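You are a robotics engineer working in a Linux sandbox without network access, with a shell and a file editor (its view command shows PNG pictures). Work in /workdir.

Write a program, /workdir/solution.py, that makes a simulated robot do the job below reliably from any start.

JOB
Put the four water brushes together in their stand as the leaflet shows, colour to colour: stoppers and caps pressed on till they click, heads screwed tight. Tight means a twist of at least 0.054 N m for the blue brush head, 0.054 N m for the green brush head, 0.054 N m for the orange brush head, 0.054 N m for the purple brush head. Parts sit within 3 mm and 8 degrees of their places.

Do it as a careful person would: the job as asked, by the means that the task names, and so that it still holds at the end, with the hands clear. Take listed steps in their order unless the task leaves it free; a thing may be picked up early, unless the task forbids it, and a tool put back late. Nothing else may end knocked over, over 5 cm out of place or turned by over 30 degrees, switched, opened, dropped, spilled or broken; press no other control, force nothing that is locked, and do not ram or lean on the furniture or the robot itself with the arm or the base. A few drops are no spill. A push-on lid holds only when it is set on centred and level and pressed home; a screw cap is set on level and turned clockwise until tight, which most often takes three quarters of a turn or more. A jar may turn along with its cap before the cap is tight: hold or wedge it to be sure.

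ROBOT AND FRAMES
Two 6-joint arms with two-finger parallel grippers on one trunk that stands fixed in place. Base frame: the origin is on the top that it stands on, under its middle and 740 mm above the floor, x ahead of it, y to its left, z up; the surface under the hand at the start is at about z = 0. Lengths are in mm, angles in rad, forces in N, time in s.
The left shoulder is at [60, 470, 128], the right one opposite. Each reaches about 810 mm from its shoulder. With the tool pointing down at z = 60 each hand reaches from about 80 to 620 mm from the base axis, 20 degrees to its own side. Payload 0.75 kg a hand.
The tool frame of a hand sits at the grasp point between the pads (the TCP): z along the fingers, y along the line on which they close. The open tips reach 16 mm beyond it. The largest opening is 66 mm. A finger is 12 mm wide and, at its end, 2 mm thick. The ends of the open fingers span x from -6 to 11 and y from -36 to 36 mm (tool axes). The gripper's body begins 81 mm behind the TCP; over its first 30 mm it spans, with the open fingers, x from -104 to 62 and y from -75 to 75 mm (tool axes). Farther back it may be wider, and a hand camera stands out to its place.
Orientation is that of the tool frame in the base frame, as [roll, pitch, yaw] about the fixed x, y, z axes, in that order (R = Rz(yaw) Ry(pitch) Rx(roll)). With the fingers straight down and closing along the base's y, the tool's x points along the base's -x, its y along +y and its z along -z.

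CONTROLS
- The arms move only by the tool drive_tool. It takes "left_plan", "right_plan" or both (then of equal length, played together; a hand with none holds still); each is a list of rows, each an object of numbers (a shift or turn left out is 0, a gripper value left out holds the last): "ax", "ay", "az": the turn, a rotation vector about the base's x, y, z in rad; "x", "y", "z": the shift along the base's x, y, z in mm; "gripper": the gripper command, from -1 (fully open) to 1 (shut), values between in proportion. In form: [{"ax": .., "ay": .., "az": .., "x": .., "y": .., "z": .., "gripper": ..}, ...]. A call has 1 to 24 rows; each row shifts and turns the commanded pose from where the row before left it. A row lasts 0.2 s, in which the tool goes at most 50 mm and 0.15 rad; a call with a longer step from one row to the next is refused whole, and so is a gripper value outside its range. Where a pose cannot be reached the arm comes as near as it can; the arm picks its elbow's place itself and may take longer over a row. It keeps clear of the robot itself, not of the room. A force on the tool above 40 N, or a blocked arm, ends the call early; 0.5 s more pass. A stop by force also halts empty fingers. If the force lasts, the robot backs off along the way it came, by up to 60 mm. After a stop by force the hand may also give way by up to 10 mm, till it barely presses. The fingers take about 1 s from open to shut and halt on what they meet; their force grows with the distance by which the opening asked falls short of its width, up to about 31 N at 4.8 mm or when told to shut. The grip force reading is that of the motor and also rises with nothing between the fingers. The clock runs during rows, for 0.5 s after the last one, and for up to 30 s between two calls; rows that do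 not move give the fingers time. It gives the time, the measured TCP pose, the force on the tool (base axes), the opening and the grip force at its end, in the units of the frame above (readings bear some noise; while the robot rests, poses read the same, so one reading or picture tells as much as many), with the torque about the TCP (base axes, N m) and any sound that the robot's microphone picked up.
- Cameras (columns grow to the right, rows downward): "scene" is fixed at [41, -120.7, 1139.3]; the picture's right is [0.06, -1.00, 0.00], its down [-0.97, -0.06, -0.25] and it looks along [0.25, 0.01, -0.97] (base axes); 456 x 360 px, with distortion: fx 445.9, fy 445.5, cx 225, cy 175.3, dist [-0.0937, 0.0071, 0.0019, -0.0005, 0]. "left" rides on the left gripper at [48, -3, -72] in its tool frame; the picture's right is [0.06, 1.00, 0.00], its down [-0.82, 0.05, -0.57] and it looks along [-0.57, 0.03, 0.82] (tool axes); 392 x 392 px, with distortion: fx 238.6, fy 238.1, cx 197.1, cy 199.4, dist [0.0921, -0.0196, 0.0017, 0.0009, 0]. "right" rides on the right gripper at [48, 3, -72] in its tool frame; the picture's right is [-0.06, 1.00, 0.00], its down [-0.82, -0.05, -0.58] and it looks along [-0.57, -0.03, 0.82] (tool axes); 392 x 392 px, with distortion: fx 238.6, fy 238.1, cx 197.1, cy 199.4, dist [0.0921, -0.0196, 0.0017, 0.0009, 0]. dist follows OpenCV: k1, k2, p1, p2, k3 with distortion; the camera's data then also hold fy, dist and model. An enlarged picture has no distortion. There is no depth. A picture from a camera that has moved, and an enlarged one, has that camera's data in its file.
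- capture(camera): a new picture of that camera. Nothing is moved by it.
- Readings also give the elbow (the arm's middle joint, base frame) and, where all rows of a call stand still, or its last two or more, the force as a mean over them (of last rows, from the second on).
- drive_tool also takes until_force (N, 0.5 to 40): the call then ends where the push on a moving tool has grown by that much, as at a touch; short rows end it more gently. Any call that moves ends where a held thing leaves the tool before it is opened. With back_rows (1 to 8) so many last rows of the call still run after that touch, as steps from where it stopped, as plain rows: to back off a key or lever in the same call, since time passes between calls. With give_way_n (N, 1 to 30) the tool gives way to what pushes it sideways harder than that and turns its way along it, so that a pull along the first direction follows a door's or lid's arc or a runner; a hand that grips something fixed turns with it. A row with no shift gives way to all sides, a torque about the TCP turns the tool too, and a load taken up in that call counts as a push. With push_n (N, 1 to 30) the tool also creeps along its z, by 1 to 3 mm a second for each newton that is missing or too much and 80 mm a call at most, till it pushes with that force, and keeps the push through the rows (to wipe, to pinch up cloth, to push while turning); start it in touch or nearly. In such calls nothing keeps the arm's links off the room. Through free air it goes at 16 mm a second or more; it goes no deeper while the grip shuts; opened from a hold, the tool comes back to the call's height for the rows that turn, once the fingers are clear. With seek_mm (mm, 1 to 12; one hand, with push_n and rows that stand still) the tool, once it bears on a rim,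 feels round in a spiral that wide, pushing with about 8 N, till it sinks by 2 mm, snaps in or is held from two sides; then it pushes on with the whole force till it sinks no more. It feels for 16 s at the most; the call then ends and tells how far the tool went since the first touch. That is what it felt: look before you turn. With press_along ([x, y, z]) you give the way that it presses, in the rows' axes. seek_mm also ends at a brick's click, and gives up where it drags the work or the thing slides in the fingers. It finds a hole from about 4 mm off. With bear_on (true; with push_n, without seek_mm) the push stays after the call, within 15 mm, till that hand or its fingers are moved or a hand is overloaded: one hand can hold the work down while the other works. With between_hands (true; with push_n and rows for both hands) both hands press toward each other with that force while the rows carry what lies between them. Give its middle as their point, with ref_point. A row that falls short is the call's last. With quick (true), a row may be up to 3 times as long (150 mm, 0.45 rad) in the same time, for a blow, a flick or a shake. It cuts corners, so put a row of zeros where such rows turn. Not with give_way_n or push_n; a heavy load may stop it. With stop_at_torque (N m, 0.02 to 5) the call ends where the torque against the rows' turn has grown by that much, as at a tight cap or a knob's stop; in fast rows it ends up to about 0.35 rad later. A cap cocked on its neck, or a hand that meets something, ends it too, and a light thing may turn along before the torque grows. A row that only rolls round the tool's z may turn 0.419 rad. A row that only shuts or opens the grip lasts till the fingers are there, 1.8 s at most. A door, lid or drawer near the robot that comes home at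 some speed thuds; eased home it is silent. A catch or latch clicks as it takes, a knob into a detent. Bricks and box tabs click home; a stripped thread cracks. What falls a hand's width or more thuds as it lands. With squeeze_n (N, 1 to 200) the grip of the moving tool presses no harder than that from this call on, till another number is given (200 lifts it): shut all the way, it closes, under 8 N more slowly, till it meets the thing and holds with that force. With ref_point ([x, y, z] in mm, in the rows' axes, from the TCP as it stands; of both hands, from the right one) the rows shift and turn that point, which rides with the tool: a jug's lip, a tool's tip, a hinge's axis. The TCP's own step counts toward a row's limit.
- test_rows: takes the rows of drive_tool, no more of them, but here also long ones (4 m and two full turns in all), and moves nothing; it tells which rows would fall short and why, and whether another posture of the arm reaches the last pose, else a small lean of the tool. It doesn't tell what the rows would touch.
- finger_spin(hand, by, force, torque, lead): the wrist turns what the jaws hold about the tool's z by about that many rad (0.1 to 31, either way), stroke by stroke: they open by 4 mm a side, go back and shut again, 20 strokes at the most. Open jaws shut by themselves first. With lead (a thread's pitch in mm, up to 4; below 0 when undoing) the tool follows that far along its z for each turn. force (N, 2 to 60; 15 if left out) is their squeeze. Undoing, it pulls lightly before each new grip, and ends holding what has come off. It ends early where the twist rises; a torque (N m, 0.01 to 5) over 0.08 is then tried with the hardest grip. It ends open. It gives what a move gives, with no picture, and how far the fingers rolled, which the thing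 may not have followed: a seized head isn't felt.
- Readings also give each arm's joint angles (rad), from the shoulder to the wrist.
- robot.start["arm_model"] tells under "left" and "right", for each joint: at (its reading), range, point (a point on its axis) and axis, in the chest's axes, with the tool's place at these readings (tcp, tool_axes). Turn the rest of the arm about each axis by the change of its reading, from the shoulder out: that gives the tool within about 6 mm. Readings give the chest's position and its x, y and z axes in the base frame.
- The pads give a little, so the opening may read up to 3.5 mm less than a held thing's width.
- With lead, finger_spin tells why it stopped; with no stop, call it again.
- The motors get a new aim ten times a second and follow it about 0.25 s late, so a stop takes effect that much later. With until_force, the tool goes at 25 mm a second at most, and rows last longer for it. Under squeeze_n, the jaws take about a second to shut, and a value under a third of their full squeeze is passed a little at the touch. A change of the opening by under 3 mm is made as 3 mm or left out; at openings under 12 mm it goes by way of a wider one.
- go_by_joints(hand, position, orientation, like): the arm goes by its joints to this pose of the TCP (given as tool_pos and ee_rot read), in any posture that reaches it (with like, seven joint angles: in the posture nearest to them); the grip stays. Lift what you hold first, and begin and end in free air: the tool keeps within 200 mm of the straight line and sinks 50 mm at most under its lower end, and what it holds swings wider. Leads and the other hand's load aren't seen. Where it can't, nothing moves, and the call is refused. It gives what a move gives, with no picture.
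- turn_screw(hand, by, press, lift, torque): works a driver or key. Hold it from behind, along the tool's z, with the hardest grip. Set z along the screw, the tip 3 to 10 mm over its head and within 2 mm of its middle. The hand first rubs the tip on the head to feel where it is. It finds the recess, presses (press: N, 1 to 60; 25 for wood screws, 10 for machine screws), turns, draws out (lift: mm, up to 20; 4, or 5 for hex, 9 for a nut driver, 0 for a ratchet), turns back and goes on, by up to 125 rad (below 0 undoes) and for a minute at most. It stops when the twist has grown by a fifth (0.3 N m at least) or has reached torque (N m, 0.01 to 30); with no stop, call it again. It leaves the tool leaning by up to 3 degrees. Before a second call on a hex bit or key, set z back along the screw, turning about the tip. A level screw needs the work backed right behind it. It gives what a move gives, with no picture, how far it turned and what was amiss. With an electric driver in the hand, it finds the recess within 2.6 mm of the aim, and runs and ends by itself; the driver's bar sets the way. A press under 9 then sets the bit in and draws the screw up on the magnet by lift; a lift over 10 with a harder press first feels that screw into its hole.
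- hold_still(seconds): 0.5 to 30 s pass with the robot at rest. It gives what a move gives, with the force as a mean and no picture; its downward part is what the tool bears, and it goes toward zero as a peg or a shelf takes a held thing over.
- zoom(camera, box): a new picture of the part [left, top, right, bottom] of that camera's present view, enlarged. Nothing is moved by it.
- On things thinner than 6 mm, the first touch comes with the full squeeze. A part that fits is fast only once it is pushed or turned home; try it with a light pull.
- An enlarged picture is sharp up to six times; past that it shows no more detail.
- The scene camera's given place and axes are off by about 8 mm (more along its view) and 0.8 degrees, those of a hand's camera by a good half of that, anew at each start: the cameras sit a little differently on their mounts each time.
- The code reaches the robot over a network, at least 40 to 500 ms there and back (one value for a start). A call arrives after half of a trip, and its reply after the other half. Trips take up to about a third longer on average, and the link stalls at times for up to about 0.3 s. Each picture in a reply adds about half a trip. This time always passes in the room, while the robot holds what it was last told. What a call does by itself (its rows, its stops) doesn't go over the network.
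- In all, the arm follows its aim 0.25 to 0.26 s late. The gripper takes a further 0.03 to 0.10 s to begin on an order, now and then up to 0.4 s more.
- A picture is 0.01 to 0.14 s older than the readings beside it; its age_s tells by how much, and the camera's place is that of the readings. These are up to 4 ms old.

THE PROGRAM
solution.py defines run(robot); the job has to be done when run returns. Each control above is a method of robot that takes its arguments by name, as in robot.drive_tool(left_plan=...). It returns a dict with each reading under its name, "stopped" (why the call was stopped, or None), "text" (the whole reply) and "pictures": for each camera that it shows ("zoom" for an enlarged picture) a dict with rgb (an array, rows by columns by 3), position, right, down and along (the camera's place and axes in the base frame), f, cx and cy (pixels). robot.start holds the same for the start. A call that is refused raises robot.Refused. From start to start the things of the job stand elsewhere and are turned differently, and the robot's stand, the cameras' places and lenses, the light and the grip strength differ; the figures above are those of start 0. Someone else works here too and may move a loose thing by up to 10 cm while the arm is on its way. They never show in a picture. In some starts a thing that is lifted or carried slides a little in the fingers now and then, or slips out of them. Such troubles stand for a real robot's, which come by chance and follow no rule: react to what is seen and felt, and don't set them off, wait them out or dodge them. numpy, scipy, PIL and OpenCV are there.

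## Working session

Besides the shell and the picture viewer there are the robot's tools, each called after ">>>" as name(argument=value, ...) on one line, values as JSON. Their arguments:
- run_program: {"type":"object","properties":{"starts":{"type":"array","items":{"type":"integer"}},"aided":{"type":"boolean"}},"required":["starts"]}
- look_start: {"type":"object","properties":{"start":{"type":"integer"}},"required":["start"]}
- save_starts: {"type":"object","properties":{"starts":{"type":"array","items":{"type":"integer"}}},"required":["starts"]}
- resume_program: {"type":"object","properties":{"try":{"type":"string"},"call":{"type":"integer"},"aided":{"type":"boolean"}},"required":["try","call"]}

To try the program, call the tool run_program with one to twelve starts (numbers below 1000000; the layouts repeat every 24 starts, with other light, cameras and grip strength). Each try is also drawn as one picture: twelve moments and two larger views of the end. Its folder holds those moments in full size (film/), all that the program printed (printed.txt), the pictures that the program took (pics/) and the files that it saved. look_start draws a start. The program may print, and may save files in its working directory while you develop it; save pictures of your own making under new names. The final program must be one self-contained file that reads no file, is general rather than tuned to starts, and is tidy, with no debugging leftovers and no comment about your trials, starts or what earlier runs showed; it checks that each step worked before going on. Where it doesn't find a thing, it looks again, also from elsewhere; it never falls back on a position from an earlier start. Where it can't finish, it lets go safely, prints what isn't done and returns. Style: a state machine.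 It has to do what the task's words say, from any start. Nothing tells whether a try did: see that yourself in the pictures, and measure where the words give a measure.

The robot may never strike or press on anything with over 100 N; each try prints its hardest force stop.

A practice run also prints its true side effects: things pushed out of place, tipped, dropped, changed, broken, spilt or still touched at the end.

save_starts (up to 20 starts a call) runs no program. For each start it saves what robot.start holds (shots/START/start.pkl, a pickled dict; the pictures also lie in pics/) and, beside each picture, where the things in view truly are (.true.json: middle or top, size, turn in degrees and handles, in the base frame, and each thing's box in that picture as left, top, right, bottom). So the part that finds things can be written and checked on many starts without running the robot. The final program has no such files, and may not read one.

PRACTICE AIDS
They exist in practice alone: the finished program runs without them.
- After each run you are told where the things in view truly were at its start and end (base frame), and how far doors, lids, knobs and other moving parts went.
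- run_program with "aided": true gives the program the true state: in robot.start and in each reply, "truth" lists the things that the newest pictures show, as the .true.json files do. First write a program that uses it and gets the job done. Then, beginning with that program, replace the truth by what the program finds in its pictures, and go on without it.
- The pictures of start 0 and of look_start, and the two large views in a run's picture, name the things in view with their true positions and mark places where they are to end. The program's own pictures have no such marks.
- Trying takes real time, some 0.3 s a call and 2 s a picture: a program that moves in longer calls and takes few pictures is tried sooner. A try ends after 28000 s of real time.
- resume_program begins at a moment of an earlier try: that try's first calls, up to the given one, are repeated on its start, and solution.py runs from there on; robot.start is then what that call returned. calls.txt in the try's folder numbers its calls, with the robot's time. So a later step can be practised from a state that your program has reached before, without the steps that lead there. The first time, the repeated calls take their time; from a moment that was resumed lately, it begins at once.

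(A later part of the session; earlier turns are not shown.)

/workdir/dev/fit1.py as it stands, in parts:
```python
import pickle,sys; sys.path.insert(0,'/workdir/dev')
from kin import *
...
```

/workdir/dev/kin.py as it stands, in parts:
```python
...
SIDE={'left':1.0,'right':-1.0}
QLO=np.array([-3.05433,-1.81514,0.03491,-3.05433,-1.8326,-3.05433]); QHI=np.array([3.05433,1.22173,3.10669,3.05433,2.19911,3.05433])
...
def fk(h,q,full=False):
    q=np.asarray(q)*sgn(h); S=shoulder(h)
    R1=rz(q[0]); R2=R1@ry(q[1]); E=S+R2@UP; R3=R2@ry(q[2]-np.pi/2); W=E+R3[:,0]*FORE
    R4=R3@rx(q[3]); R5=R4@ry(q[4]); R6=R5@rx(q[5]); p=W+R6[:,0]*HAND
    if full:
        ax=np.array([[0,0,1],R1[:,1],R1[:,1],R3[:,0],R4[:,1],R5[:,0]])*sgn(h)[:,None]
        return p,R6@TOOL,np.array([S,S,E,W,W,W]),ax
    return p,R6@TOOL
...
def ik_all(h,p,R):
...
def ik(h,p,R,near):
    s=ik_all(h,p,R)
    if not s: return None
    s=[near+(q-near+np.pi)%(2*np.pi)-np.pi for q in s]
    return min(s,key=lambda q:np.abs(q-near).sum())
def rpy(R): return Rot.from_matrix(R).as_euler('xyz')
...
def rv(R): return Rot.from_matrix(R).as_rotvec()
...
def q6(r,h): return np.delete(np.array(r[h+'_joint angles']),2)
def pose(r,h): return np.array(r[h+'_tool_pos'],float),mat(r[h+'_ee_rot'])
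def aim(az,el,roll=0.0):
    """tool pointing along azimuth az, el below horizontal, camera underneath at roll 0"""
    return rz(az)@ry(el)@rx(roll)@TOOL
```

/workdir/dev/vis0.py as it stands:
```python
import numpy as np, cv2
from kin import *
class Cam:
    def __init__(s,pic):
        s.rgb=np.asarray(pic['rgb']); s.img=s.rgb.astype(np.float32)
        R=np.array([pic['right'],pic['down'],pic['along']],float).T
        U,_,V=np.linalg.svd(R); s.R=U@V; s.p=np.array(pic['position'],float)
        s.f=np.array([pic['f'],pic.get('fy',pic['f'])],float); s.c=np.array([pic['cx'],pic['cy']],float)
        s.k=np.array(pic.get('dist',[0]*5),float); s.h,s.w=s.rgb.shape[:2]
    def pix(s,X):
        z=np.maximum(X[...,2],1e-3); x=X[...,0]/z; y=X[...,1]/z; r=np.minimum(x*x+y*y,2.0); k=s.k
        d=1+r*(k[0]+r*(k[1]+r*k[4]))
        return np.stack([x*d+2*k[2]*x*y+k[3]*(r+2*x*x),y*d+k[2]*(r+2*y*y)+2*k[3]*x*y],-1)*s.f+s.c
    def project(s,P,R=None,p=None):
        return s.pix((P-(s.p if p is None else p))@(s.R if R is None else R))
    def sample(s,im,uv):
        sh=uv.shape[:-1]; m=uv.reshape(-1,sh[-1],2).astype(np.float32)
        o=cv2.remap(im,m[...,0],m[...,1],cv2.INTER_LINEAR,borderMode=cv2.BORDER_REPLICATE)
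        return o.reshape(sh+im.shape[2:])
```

>>> run_program(starts=[0], aided=true)

```text
start 0: the program ran to its end; ended at 91 s after 64 calls; force stops 0; side effects: none; picture: runs/007_start0/film.png
truly, at the start (base frame, mm): brush stand middle [312.0, 25.0, 23.0], turned -1.0 degrees; blue brush barrel middle [282.0, 168.0, 8.0], turned -90.0 degrees; green brush barrel middle [208.0, 265.0, 8.0], turned -130.0 degrees; orange brush barrel middle [345.0, 106.0, 8.0], turned -97.0 degrees; purple brush barrel middle [426.0, 211.0, 8.0], turned -68.0 degrees; blue stopper middle [200.0, -68.0, 6.0], turned 142.0 degrees; blue brush head middle [338.0, -76.0, 10.0], turned -114.0 degrees; blue brush cap middle [307.0, -162.0, 9.0], turned 107.0 degrees; green stopper middle [202.0, -127.0, 6.0], turned -152.0 degrees; green brush head middle [448.0, -136.0, 10.0], turned -72.0 degrees; green brush cap middle [288.0, -86.0, 9.0], turned -83.0 degrees; orange stopper middle [437.0, -189.0, 6.0], turned 47.0 degrees; orange brush head middle [397.0, -500.0, 8.0], turned -40.0 degrees; orange brush cap middle [348.0, -195.0, 9.0], turned -43.0 degrees; purple stopper middle [362.0, -472.0, 6.0], turned -12.0 degrees; purple brush head middle [246.0, -458.0, 8.0], turned -108.0 degrees
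truly, at the end (base frame, mm): brush stand middle [312.0, 25.0, 23.0], turned -1.0 degrees; blue brush barrel middle [282.0, 168.0, 8.0], turned -90.0 degrees; green brush barrel middle [208.0, 265.0, 8.0], turned -130.0 degrees; orange brush barrel middle [345.0, 106.0, 8.0], turned -97.0 degrees; purple brush barrel middle [426.0, 211.0, 8.0], turned -68.0 degrees; blue stopper middle [199.0, -68.0, 6.0], turned 56.0 degrees; blue brush head middle [338.0, -76.0, 10.0], turned -114.0 degrees; blue brush cap middle [307.0, -162.0, 9.0], turned 107.0 degrees; green stopper middle [224.0, -41.0, 6.0], turned -36.0 degrees; green brush head middle [448.0, -136.0, 10.0], turned -72.0 degrees; green brush cap middle [288.0, -86.0, 9.0], turned -83.0 degrees; orange stopper middle [437.0, -189.0, 6.0], turned 47.0 degrees; orange brush head middle [397.0, -500.0, 8.0], turned -40.0 degrees; orange brush cap middle [348.0, -195.0, 9.0], turned -43.0 degrees; purple stopper middle [362.0, -472.0, 6.0], turned -12.0 degrees; purple brush head middle [246.0, -458.0, 8.0], turned -108.0 degrees
```

```bash
cd /workdir; d=$(ls -d runs/* | tail -1); echo $d; cat $d/printed.txt; python3 - <<E
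import pickle,cv2,numpy as np
L=pickle.load(open('$d/log.pkl','rb'))
ims=[e['pic']['rgb'][...,::-1] for e in L if 'pic' in e]
while len(ims)%5: ims.append(ims[0]*0)
cv2.imwrite('my/m.png',np.vstack([np.hstack(ims[i:i+5]) for i in range(0,len(ims),5)]))
E
```

```text
runs/007_start0
```

View /workdir/my/m.png

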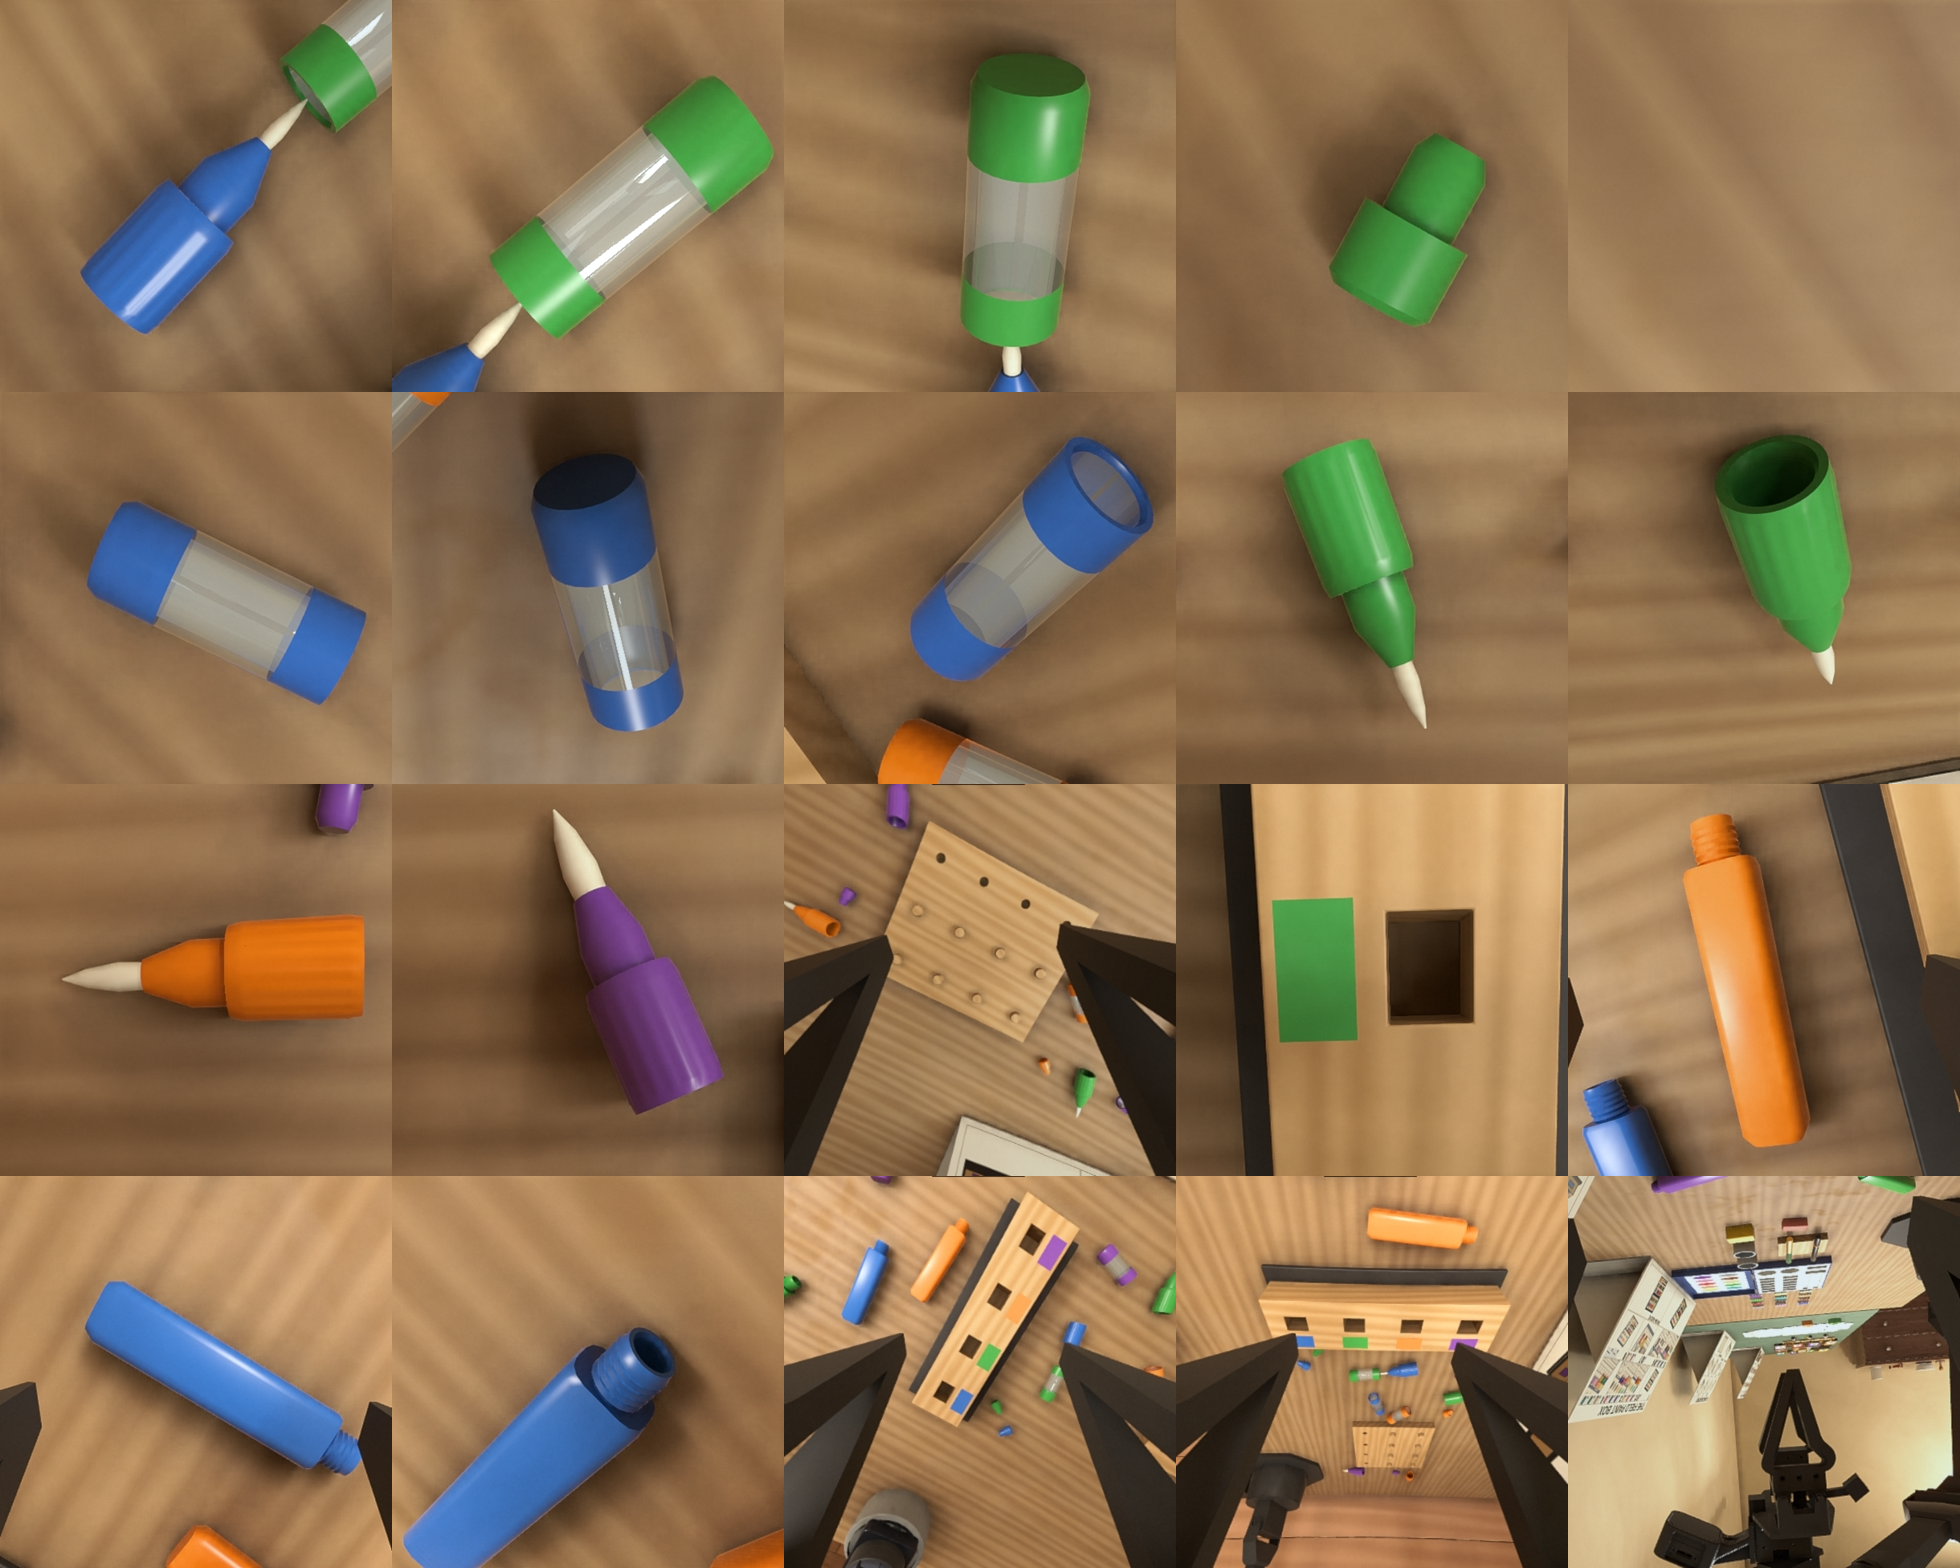

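```bash
cd /workdir; cat > dev/rect1.py <<'E'
import pickle,sys; sys.path.insert(0,'/workdir/dev')
from vis0 import *
L=pickle.load(open('runs/007_start0/log.pkl','rb'))
z=np.array([-19.48,3.38,-0.39,40.94,12.14,-14.57])/1000
def cam(e):
    c=Cam(e['pic']); h=e['h']; tp,tR=pose(e,h); q=ik(h,tp,tR,q6(e,h)); p,R=fk(h,q+z)
    cR=tR.T@c.R; cp=tR.T@(c.p-tp); c.R=R@cR; c.p=p+R@(cp+[-3.58,2.48,-1.1]); return c
def rect(i,ctr,yaw,W,H,k=14):
    c=cam(L[i]); a=np.array([np.sin(np.radians(yaw)),-np.cos(np.radians(yaw)),0]); b=np.cross([0,0,1],a)
    s,t=np.meshgrid(np.arange(-W*k,W*k)/k,-np.arange(-H*k,H*k)/k)
    P=np.array(ctr)+s[...,None]*a+t[...,None]*b; uv=c.project(P).astype(np.float32)
    im=cv2.remap(c.rgb[...,::-1].copy(),uv[...,0],uv[...,1],cv2.INTER_CUBIC)
    for x in range(-W,W+1):
        cv2.line(im,((x+W)*k,H*k-(8 if x%5==0 else 3)),((x+W)*k,H*k+(8 if x%5==0 else 3)),(0,0,0),1)
        if x%5==0: cv2.putText(im,str(x),((x+W)*k-8,H*k+22),0,.4,(0,0,0),1)
    return im
ims=[rect(0,[338,-76,10],-114,34,14),rect(8,[448,-136,10],-72,34,14),rect(10,[397,-500,8],-40,34,14),rect(11,[246,-458,8],-108,34,14),rect(1,[288,-86,9],-83,34,14),rect(3,[202,-127,6],-152,34,14)]
cv2.imwrite('my/m.png',np.vstack([np.hstack(ims[i:i+2]) for i in range(0,6,2)]))
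E
python3 dev/rect1.py
```

```text
(no output)
```

View /workdir/my/m.png

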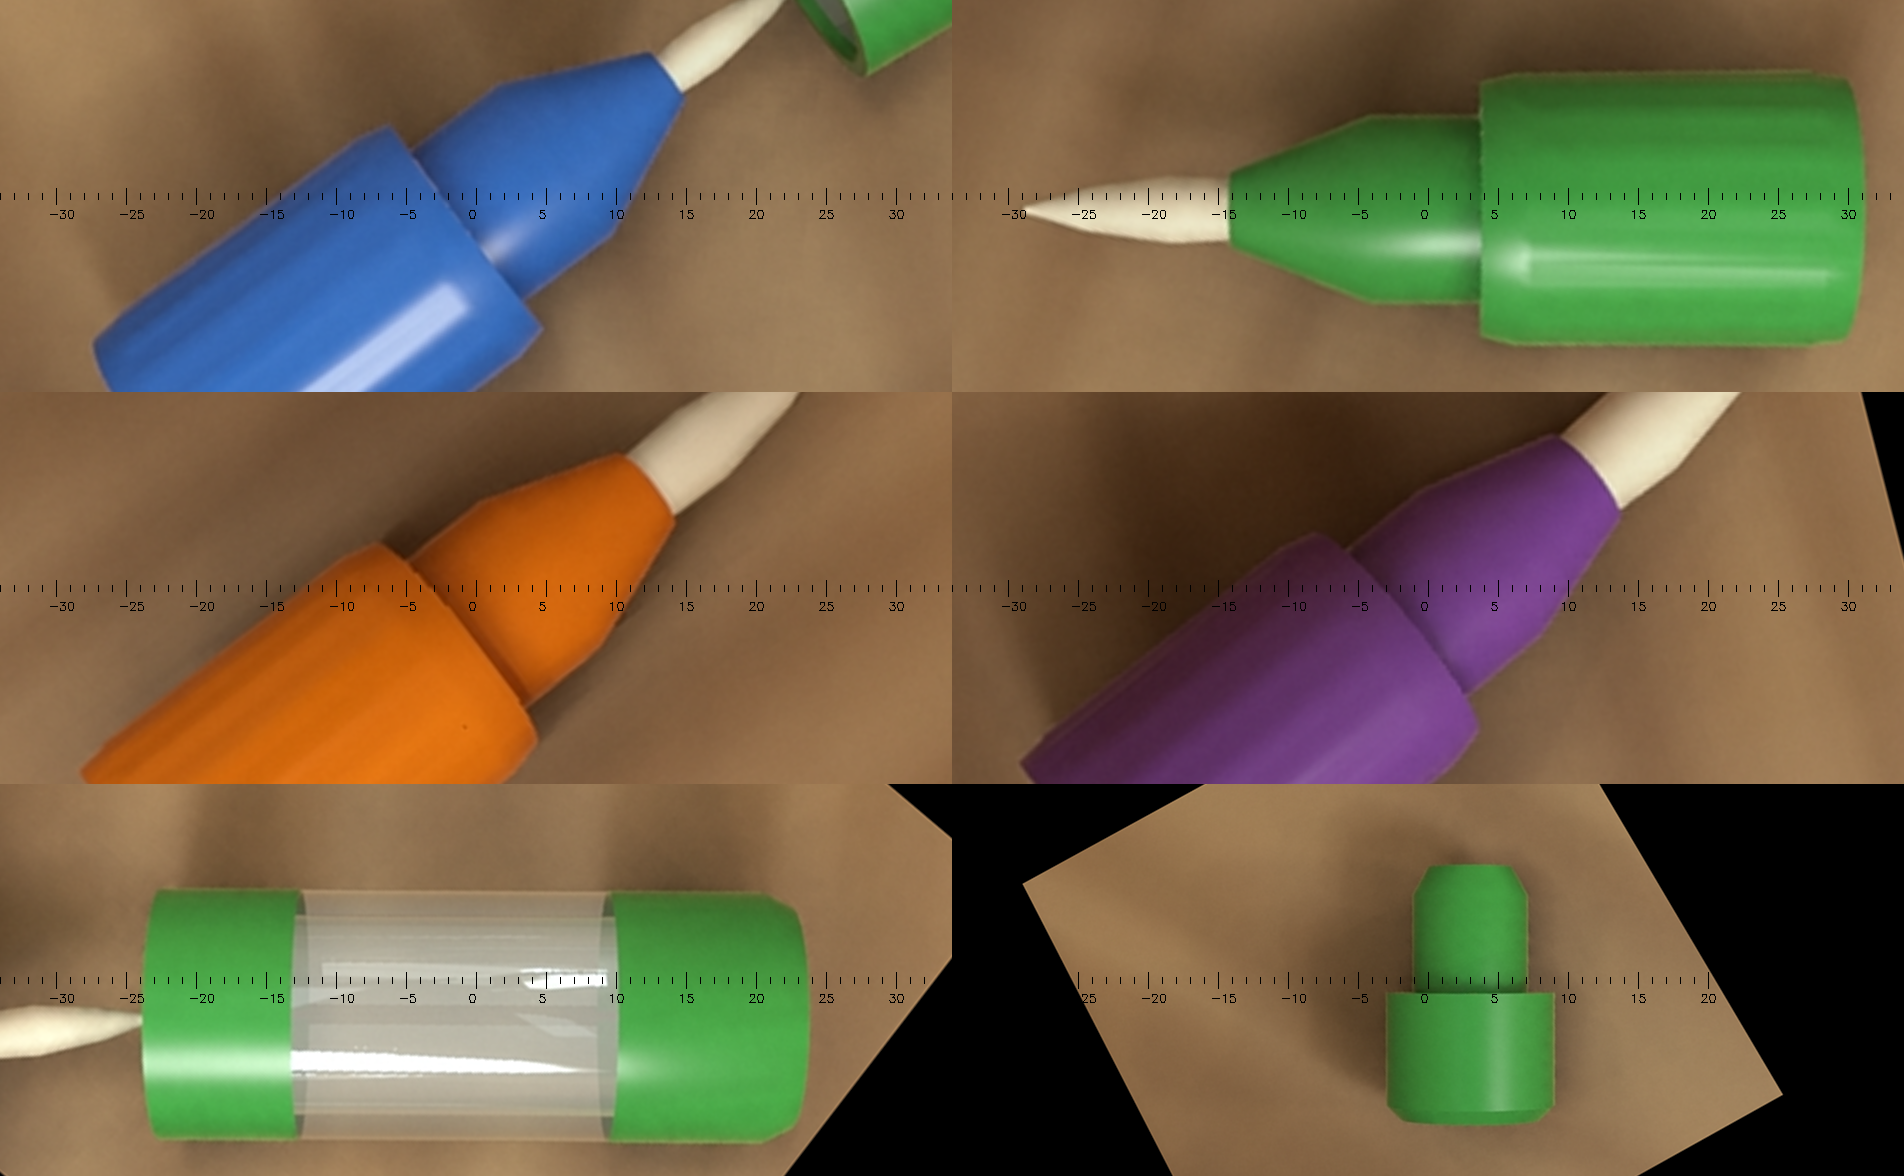

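```bash
cd /workdir
python3 - <<'E'
import json,glob
seen={}
for s in range(24):
    for f in glob.glob(f'shots/{s}/pics/*.true.json'):
        for t in json.load(open(f))['things']:
            if not any(k in t['name'] for k in('barrel','head','cap','stopper','brush stand')): seen.setdefault(t['name'],{})[s]=t
for n,v in seen.items():
    t=list(v.values())[0]; print(n,t['size'],[(s,[int(x) for x in t['centre']],int(t['yaw'])) for s,t in v.items()][:(24 if 'leaf' in n or 'peg' in n else 1)])
E
cat > solution.py <<'E'
import sys; sys.path.insert(0,'/workdir/dev')
import numpy as np, time, pickle
from kin import *
def run(robot):
    log=[]
    def go(h,p,R):
        qs=[q for q in ik_all(h,np.array(p,float),R) if (q>QLO).all() and (q<QHI).all()]
        q=min(qs,key=lambda q:abs(q[3])+0.5*abs(q[5]))
        return robot.go_by_joints(hand=h,position=[float(x) for x in p],orientation=[float(x) for x in rpy(R)],like=[float(x) for x in np.insert(q,2,0)])
    go('right',[330,-230,330],aim(np.pi/2,np.radians(40)))
    for g in (-1,0.4):
      robot.drive_tool(left_plan=[dict(gripper=g)])
      for az in (0,-45,-90,-135,-180) if g<0 else (0,-90):
        go('left',[330,150,230],aim(np.radians(az),np.pi/2))
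        r=robot.hold_still(seconds=0.5); e={k:v for k,v in r.items() if k not in('pictures','text')}
        e['pic']=dict(robot.zoom(camera='right',box=[110,110,290,290])['pictures']['zoom']); log.append(e)
    for g in (0.6,0.7,0.8,0.9,1.0):
        r=robot.drive_tool(left_plan=[dict(gripper=g)]); print(g,r['left_opening'],r['left_finger_force'],r['time'])
    e={k:v for k,v in r.items() if k not in('pictures','text')}
    e['pic']=dict(robot.capture(camera='left')['pictures']['left']); log.append(e)
    pickle.dump(log,open('log.pkl','wb'))
E
```

```text
blotting block [22.0, 40.0, 20.0] [(4, [390, 455, 10], -84)]
little water cup [36.0, 36.0, 22.0] [(4, [390, 525, 11], 90)]
pink eraser [18.0, 36.0, 14.0] [(4, [310, 445, 7], -98)]
leaflet [420.0, 193.0, 265.0] [(9, [538, 20, 133], -93), (13, [619, -16, 133], -88), (16, [613, -35, 133], -92), (17, [624, -15, 133], -89)]
peg board [190.0, 160.0, 21.0] [(11, [349, -334, 11], -94), (13, [340, -275, 11], -90), (16, [340, -275, 11], -90), (17, [340, -275, 11], -90), (21, [353, -266, 11], -94)]
```

>>> run_program(starts=[0], aided=true)

```text
start 0: the program ran to its end; ended at 42 s after 30 calls; force stops 0; side effects: none; picture: runs/008_start0/film.png
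truly, at the start (base frame, mm): brush stand middle [312.0, 25.0, 23.0], turned -1.0 degrees; blue brush barrel middle [282.0, 168.0, 8.0], turned -90.0 degrees; green brush barrel middle [208.0, 265.0, 8.0], turned -130.0 degrees; orange brush barrel middle [345.0, 106.0, 8.0], turned -97.0 degrees; purple brush barrel middle [426.0, 211.0, 8.0], turned -68.0 degrees; blue stopper middle [200.0, -68.0, 6.0], turned 142.0 degrees; blue brush head middle [338.0, -76.0, 10.0], turned -114.0 degrees; blue brush cap middle [307.0, -162.0, 9.0], turned 107.0 degrees; green stopper middle [202.0, -127.0, 6.0], turned -152.0 degrees; green brush head middle [448.0, -136.0, 10.0], turned -72.0 degrees; green brush cap middle [288.0, -86.0, 9.0], turned -83.0 degrees; orange stopper middle [437.0, -189.0, 6.0], turned 47.0 degrees; orange brush head middle [397.0, -500.0, 8.0], turned -40.0 degrees; orange brush cap middle [348.0, -195.0, 9.0], turned -43.0 degrees; purple stopper middle [362.0, -472.0, 6.0], turned -12.0 degrees; purple brush head middle [246.0, -458.0, 8.0], turned -108.0 degrees
truly, at the end (base frame, mm): brush stand middle [312.0, 25.0, 23.0], turned -1.0 degrees; blue brush barrel middle [282.0, 168.0, 8.0], turned -90.0 degrees; green brush barrel middle [208.0, 265.0, 8.0], turned -130.0 degrees; orange brush barrel middle [345.0, 106.0, 8.0], turned -97.0 degrees; purple brush barrel middle [426.0, 211.0, 8.0], turned -68.0 degrees; blue stopper middle [200.0, -68.0, 6.0], turned 142.0 degrees; blue brush head middle [338.0, -76.0, 10.0], turned -114.0 degrees; blue brush cap middle [307.0, -162.0, 9.0], turned 107.0 degrees; green stopper middle [202.0, -127.0, 6.0], turned -152.0 degrees; green brush head middle [448.0, -136.0, 10.0], turned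 -72.0 degrees; green brush cap middle [288.0, -86.0, 9.0], turned -83.0 degrees; orange stopper middle [437.0, -189.0, 6.0], turned 47.0 degrees; orange brush head middle [397.0, -500.0, 8.0], turned -40.0 degrees; orange brush cap middle [348.0, -195.0, 9.0], turned -43.0 degrees; purple stopper middle [362.0, -472.0, 6.0], turned -12.0 degrees; purple brush head middle [246.0, -458.0, 8.0], turned -108.0 degrees
0.6 13.3 0.1 34.9
0.7 10.4 0.0 36.1
0.8 6.7 0.1 37.7
0.9 3.0 0.0 39.2
1.0 0.0 24.5 40.9
```

```bash
cd /workdir; d=$(ls -d runs/* | tail -1); echo $d; cat $d/printed.txt; cat > dev/rect2.py <<E
import pickle,sys; sys.path.insert(0,'/workdir/dev')
from vis0 import *
L=pickle.load(open('$d/log.pkl','rb'))
z=np.array([-19.48,3.38,-0.39,40.94,12.14,-14.57])/1000
def cam(e,h='right'):
    c=Cam(e['pic']); tp,tR=pose(e,h); q=ik(h,tp,tR,q6(e,h)); p,R=fk(h,q+z)
    cR=tR.T@c.R; cp=tR.T@(c.p-tp); c.R=R@cR; c.p=p+R@(cp+[-3.58,2.48,-1.1]); return c
def rect(i,ax,k=2.2):
    c=cam(L[i]); p,R=pose(L[i],'left'); s,t=np.meshgrid(np.arange(-160*k,160*k)/k,np.arange(-130*k,30*k+200*k)/k-100)
    P=p+s[...,None]*R[:,ax]+t[...,None]*R[:,2]; uv=c.project(P).astype(np.float32)
    im=cv2.remap(c.rgb[...,::-1].copy(),uv[...,0],uv[...,1],cv2.INTER_CUBIC); im=(255*(im/255.)**.6).astype(np.uint8)[:int(270*k)]
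    for x in range(-160,160,20):
        cv2.line(im,(int((x+160)*k),0),(int((x+160)*k),900),(0,0,255) if x==0 else(200,120,0),1); cv2.putText(im,str(x),(int((x+160)*k),12),0,.4,(0,0,200),1)
    for x in range(-220,40,20):
        cv2.line(im,(0,int((x+230)*k)),(900,int((x+230)*k)),(0,0,255) if x==0 else(200,120,0),1); cv2.putText(im,str(x),(0,int((x+230)*k)),0,.4,(0,0,200),1)
    return im
ims=[rect(0,0),rect(2,1),rect(4,0),rect(5,0),rect(6,1)]; ims.append(cv2.resize(L[-1]['pic']['rgb'][...,::-1],ims[0].shape[1::-1]))
cv2.imwrite('my/m.png',np.vstack([np.hstack(ims[i:i+3]) for i in range(0,6,3)]))
E
python3 dev/rect2.py
```

```text
runs/008_start0
0.6 13.3 0.1 34.9
0.7 10.4 0.0 36.1
0.8 6.7 0.1 37.7
0.9 3.0 0.0 39.2
1.0 0.0 24.5 40.9
```

View /workdir/my/m.png

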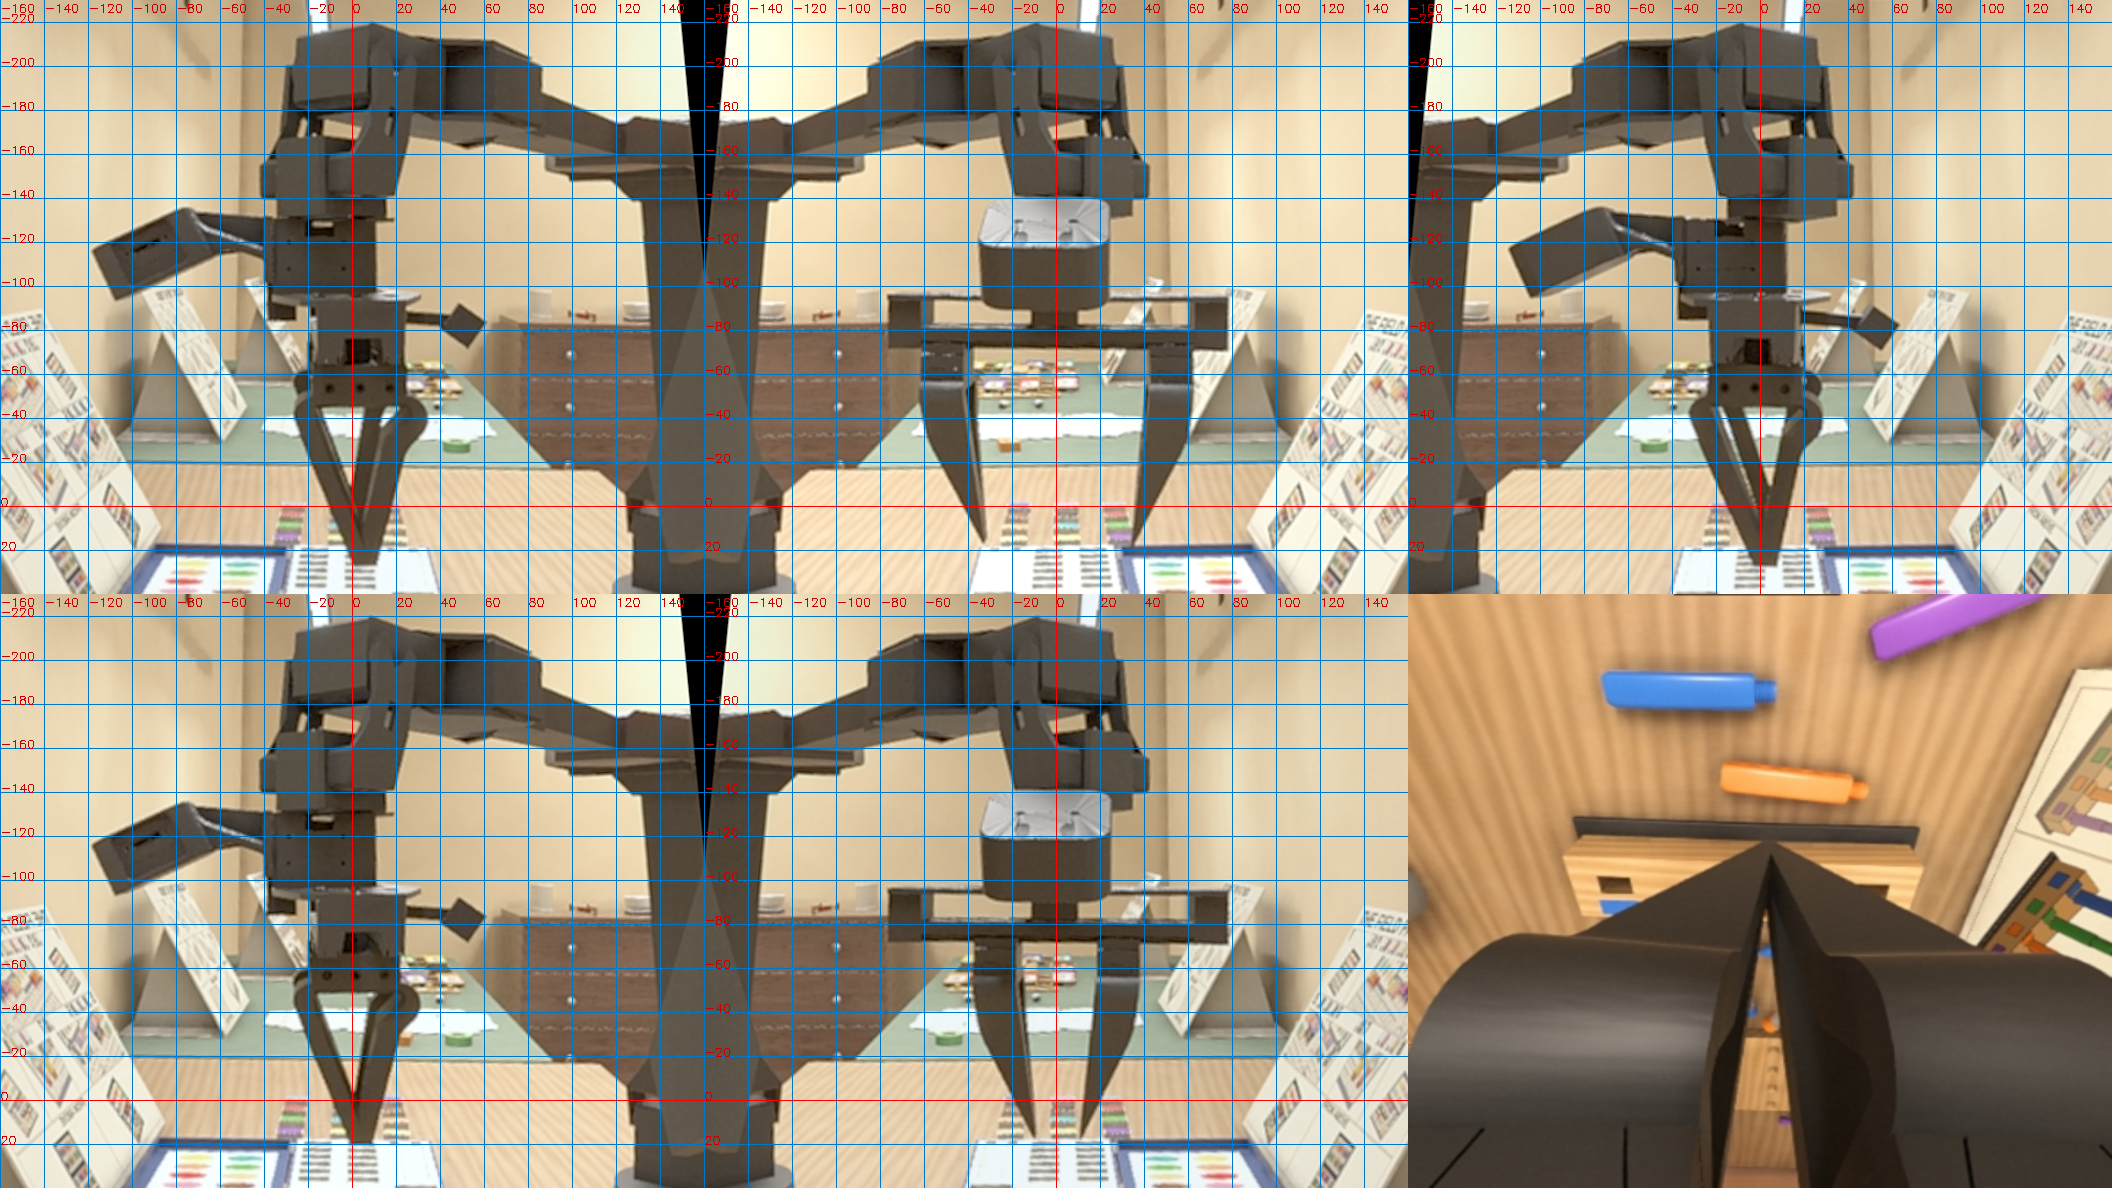

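```bash
cd /workdir
python3 - <<'E'
import pickle,sys,cv2; sys.path.insert(0,'/workdir/dev')
from vis0 import *
ims=[]
for s in [2,4,5,9,13,17,18,21]:
    d=pickle.load(open(f'/workdir/shots/{s}/start.pkl','rb')); c=Cam(d['pictures']['scene']); im=c.rgb[...,::-1].copy()
    def line(a,b,col=(0,0,255)):
        P=np.linspace(a,b,60); ok=((P-c.p)@c.R)[:,2]>100; X=(P-c.p)@c.R; ok&=np.hypot(X[:,0],X[:,1])<.8*X[:,2]
        for u in c.project(P[ok]): cv2.circle(im,tuple(np.round(u).astype(int)),0,col,1)
    line([750,-660,0],[750,600,0]); line([750,-660,0],[-200,-660,0]); line([-130,-660,0],[-130,600,0]); line([0,0,0],[0,0,700],(0,255,0))
    for a in np.arange(0,6.3,.2): line([60+105*np.cos(a),-470+105*np.sin(a),0],[60+105*np.cos(a),-470+105*np.sin(a),20],(255,0,0))
    ims.append(im)
cv2.imwrite('/workdir/my/m.png',np.vstack([np.hstack(ims[:4]),np.hstack(ims[4:])]))
for s in range(24):
    d=pickle.load(open(f'/workdir/shots/{s}/start.pkl','rb'))
    print(s,[ (np.round(fk(h,np.delete(d['arm_model'][h]['at'],2))[0]-d[h+'_tool_pos'],0).tolist(), d['pictures'][h]['f']) for h in SIDE],end=' ')
E
```

```text
0 [([0.0, 0.0, 0.0], 238.6), ([-0.0, 0.0, -0.0], 238.6)] 1 [([-0.0, -0.0, -0.0], 238.6), ([-0.0, -0.0, 0.0], 238.6)] 2 [([0.0, 0.0, -0.0], 238.6), ([-0.0, -0.0, 0.0], 238.6)] 3 [([0.0, -0.0, -0.0], 238.6), ([0.0, 0.0, -0.0], 238.6)] 4 [([-0.0, -0.0, 0.0], 238.6), ([0.0, 0.0, 0.0], 238.6)] 5 [([-0.0, 0.0, 0.0], 238.6), ([-0.0, -0.0, -0.0], 238.6)] 6 [([-0.0, -0.0, 0.0], 238.6), ([0.0, -0.0, -0.0], 238.6)] 7 [([-0.0, -0.0, -0.0], 238.6), ([-0.0, 0.0, -0.0], 238.6)] 8 [([0.0, -0.0, -0.0], 238.6), ([-0.0, -0.0, 0.0], 238.6)] 9 [([-0.0, 0.0, -0.0], 238.6), ([-0.0, 0.0, 0.0], 238.6)] 10 [([-0.0, -0.0, -0.0], 238.6), ([-0.0, 0.0, -0.0], 238.6)] 11 [([-0.0, 0.0, 0.0], 238.6), ([0.0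, -0.0, -0.0], 238.6)] 12 [([-0.0, -0.0, -0.0], 238.6), ([-0.0, -0.0, -0.0], 238.6)] 13 [([-0.0, -0.0, 0.0], 238.6), ([-0.0, -0.0, -0.0], 238.6)] 14 [([0.0, -0.0, -0.0], 238.6), ([-0.0, -0.0, -0.0], 238.6)] 15 [([-0.0, 0.0, 0.0], 238.6), ([-0.0, 0.0, -0.0], 238.6)] 16 [([-0.0, 0.0, 0.0], 238.6), ([-0.0, -0.0, 0.0], 238.6)] 17 [([-0.0, -0.0, 0.0], 238.6), ([-0.0, 0.0, -0.0], 238.6)] 18 [([-0.0, 0.0, -0.0], 238.6), ([-0.0, 0.0, -0.0], 238.6)] 19 [([-0.0, -0.0, -0.0], 238.6), ([-0.0, -0.0, -0.0], 238.6)] 20 [([-0.0, -0.0, -0.0], 238.6), ([0.0, 0.0, 0.0], 238.6)] 21 [([-0.0, 0.0, -0.0], 238.6), ([0.0, 0.0, 0.0], 238.6)] 22 [([0.0, -0.0, 0.0], 238.6), ([-0.0, -0.0, -0.0], 238.6)] 23 [([0.0, -0.0, -0.0], 238.6), ([-0.0, 0.0, 0.0], 238.6)] 
```

View /workdir/my/m.png

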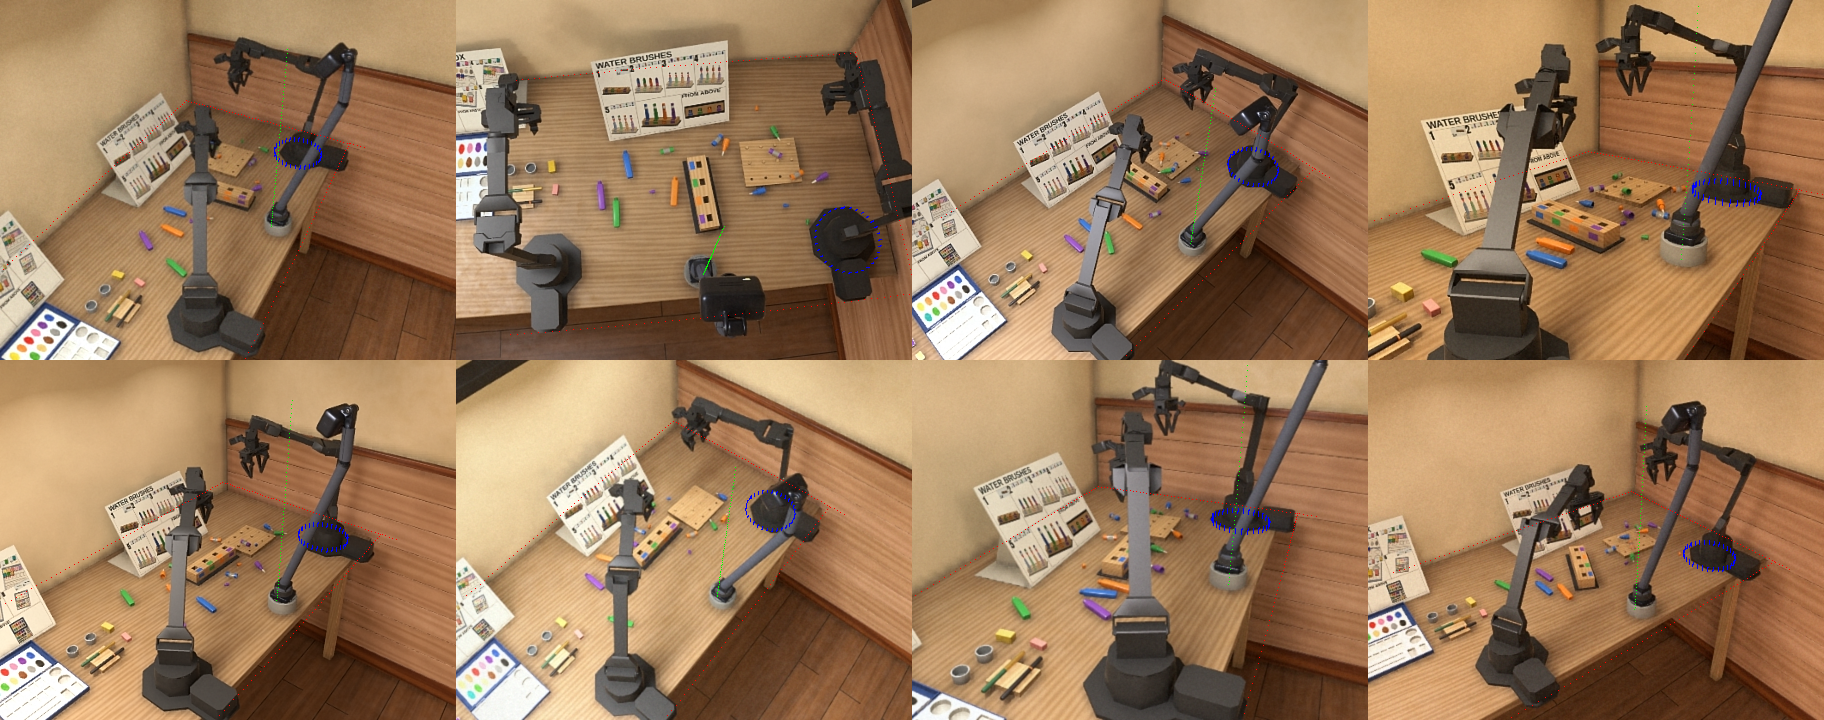

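```bash
cd /workdir; python3 - <<'E'
import pickle,sys; sys.path.insert(0,'/workdir/dev')
from vis0 import *
np.set_printoptions(precision=2,suppress=True,linewidth=200)
for f in ['runs/006_start0/log.pkl','runs/007_start0/log.pkl']:
  for e in pickle.load(open(f,'rb'))[::1]:
    if 'pic' not in e: continue
    h=e['h']; c=Cam(e['pic']); tp,tR=pose(e,h); print(h[0],tR.T@(c.p-tp),rv(tR.T@c.R)*100,end=' | ')
E
```

```text
r [ 48.27   3.3  -69.8 ] [-46.95 -49.82 157.48] | r [ 47.79   3.54 -70.17] [-46.87 -49.64 157.29] | r [ 47.43   3.22 -70.25] [-46.84 -49.74 157.33] | r [ 47.86   3.04 -70.13] [-46.91 -49.78 157.34] | r [ 47.74   3.25 -70.11] [-46.88 -49.68 157.45] | r [ 47.77   3.01 -69.97] [-47.02 -49.75 157.4 ] | r [ 47.77   3.09 -70.55] [-47.09 -49.56 157.5 ] | r [ 47.75   3.12 -69.98] [-46.74 -49.74 157.41] | r [ 47.79   3.37 -69.91] [-46.87 -49.62 157.35] | r [ 47.54   3.27 -69.84] [-46.99 -49.7  157.55] | r [ 47.57   3.16 -69.93] [-46.97 -49.94 157.37] | r [ 47.53   2.88 -70.18] [-46.93 -49.56 157.45] | r [ 47.33   3.26 -70.45] [-46.98 -49.57 157.45] | r [ 47.78   3.27 -70.  ] [-46.86 -49.87 157.44] | r [ 47.96   3.   -70.14] [-46.95 -49.64 157.4 ] | r [ 47.77   3.14 -70.45] [-46.99 -49.74 157.34] | r [ 47.72   3.27 -70.28] [-46.99 -49.7  157.48] | r [ 47.81   3.37 -69.96] [-46.91 -49.68 157.42] | r [ 47.87   3.41 -70.06] [-46.92 -49.78 157.46] | r [ 48.01   3.42 -70.13] [-46.99 -49.73 157.38] | r [ 47.62   3.18 -70.31] [-46.74 -49.59 157.39] | r [ 47.61   2.99 -70.09] [-46.79 -49.67 157.29] | r [ 47.6    3.49 -70.16] [-46.79 -49.87 157.44] | r [ 47.96   3.16 -70.13] [-46.88 -49.7  157.31] | r [ 47.8    3.35 -70.29] [-46.77 -49.65 157.44] | r [ 47.82   3.07 -70.11] [-46.86 -49.77 157.35] | r [ 47.62   2.86 -70.08] [-46.87 -49.68 157.38] | r [ 47.74   3.24 -70.12] [-46.81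 -49.78 157.22] | r [ 47.62   3.33 -70.23] [-46.66 -49.74 157.27] | r [ 47.57   3.14 -70.18] [-46.71 -49.65 157.45] | r [ 47.98   3.04 -69.99] [-46.82 -49.82 157.34] | r [ 47.93   3.15 -70.16] [-46.74 -49.71 157.42] | r [ 47.99   2.91 -70.03] [-46.85 -49.68 157.35] | r [ 47.83   2.95 -70.5 ] [-46.81 -49.97 157.33] | r [ 47.89   2.97 -69.89] [-46.99 -49.86 157.22] | l [ 49.1   -2.24 -71.45] [-48.91 -46.27 145.89] | l [ 49.12  -2.53 -71.33] [-49.15 -46.25 145.91] | l [ 49.    -2.54 -71.17] [-49.01 -46.22 145.76] | l [ 49.22  -2.47 -71.16] [-49.12 -46.19 145.85] | r [ 47.86   3.07 -70.13] [-47.02 -49.69 157.46] | 
```

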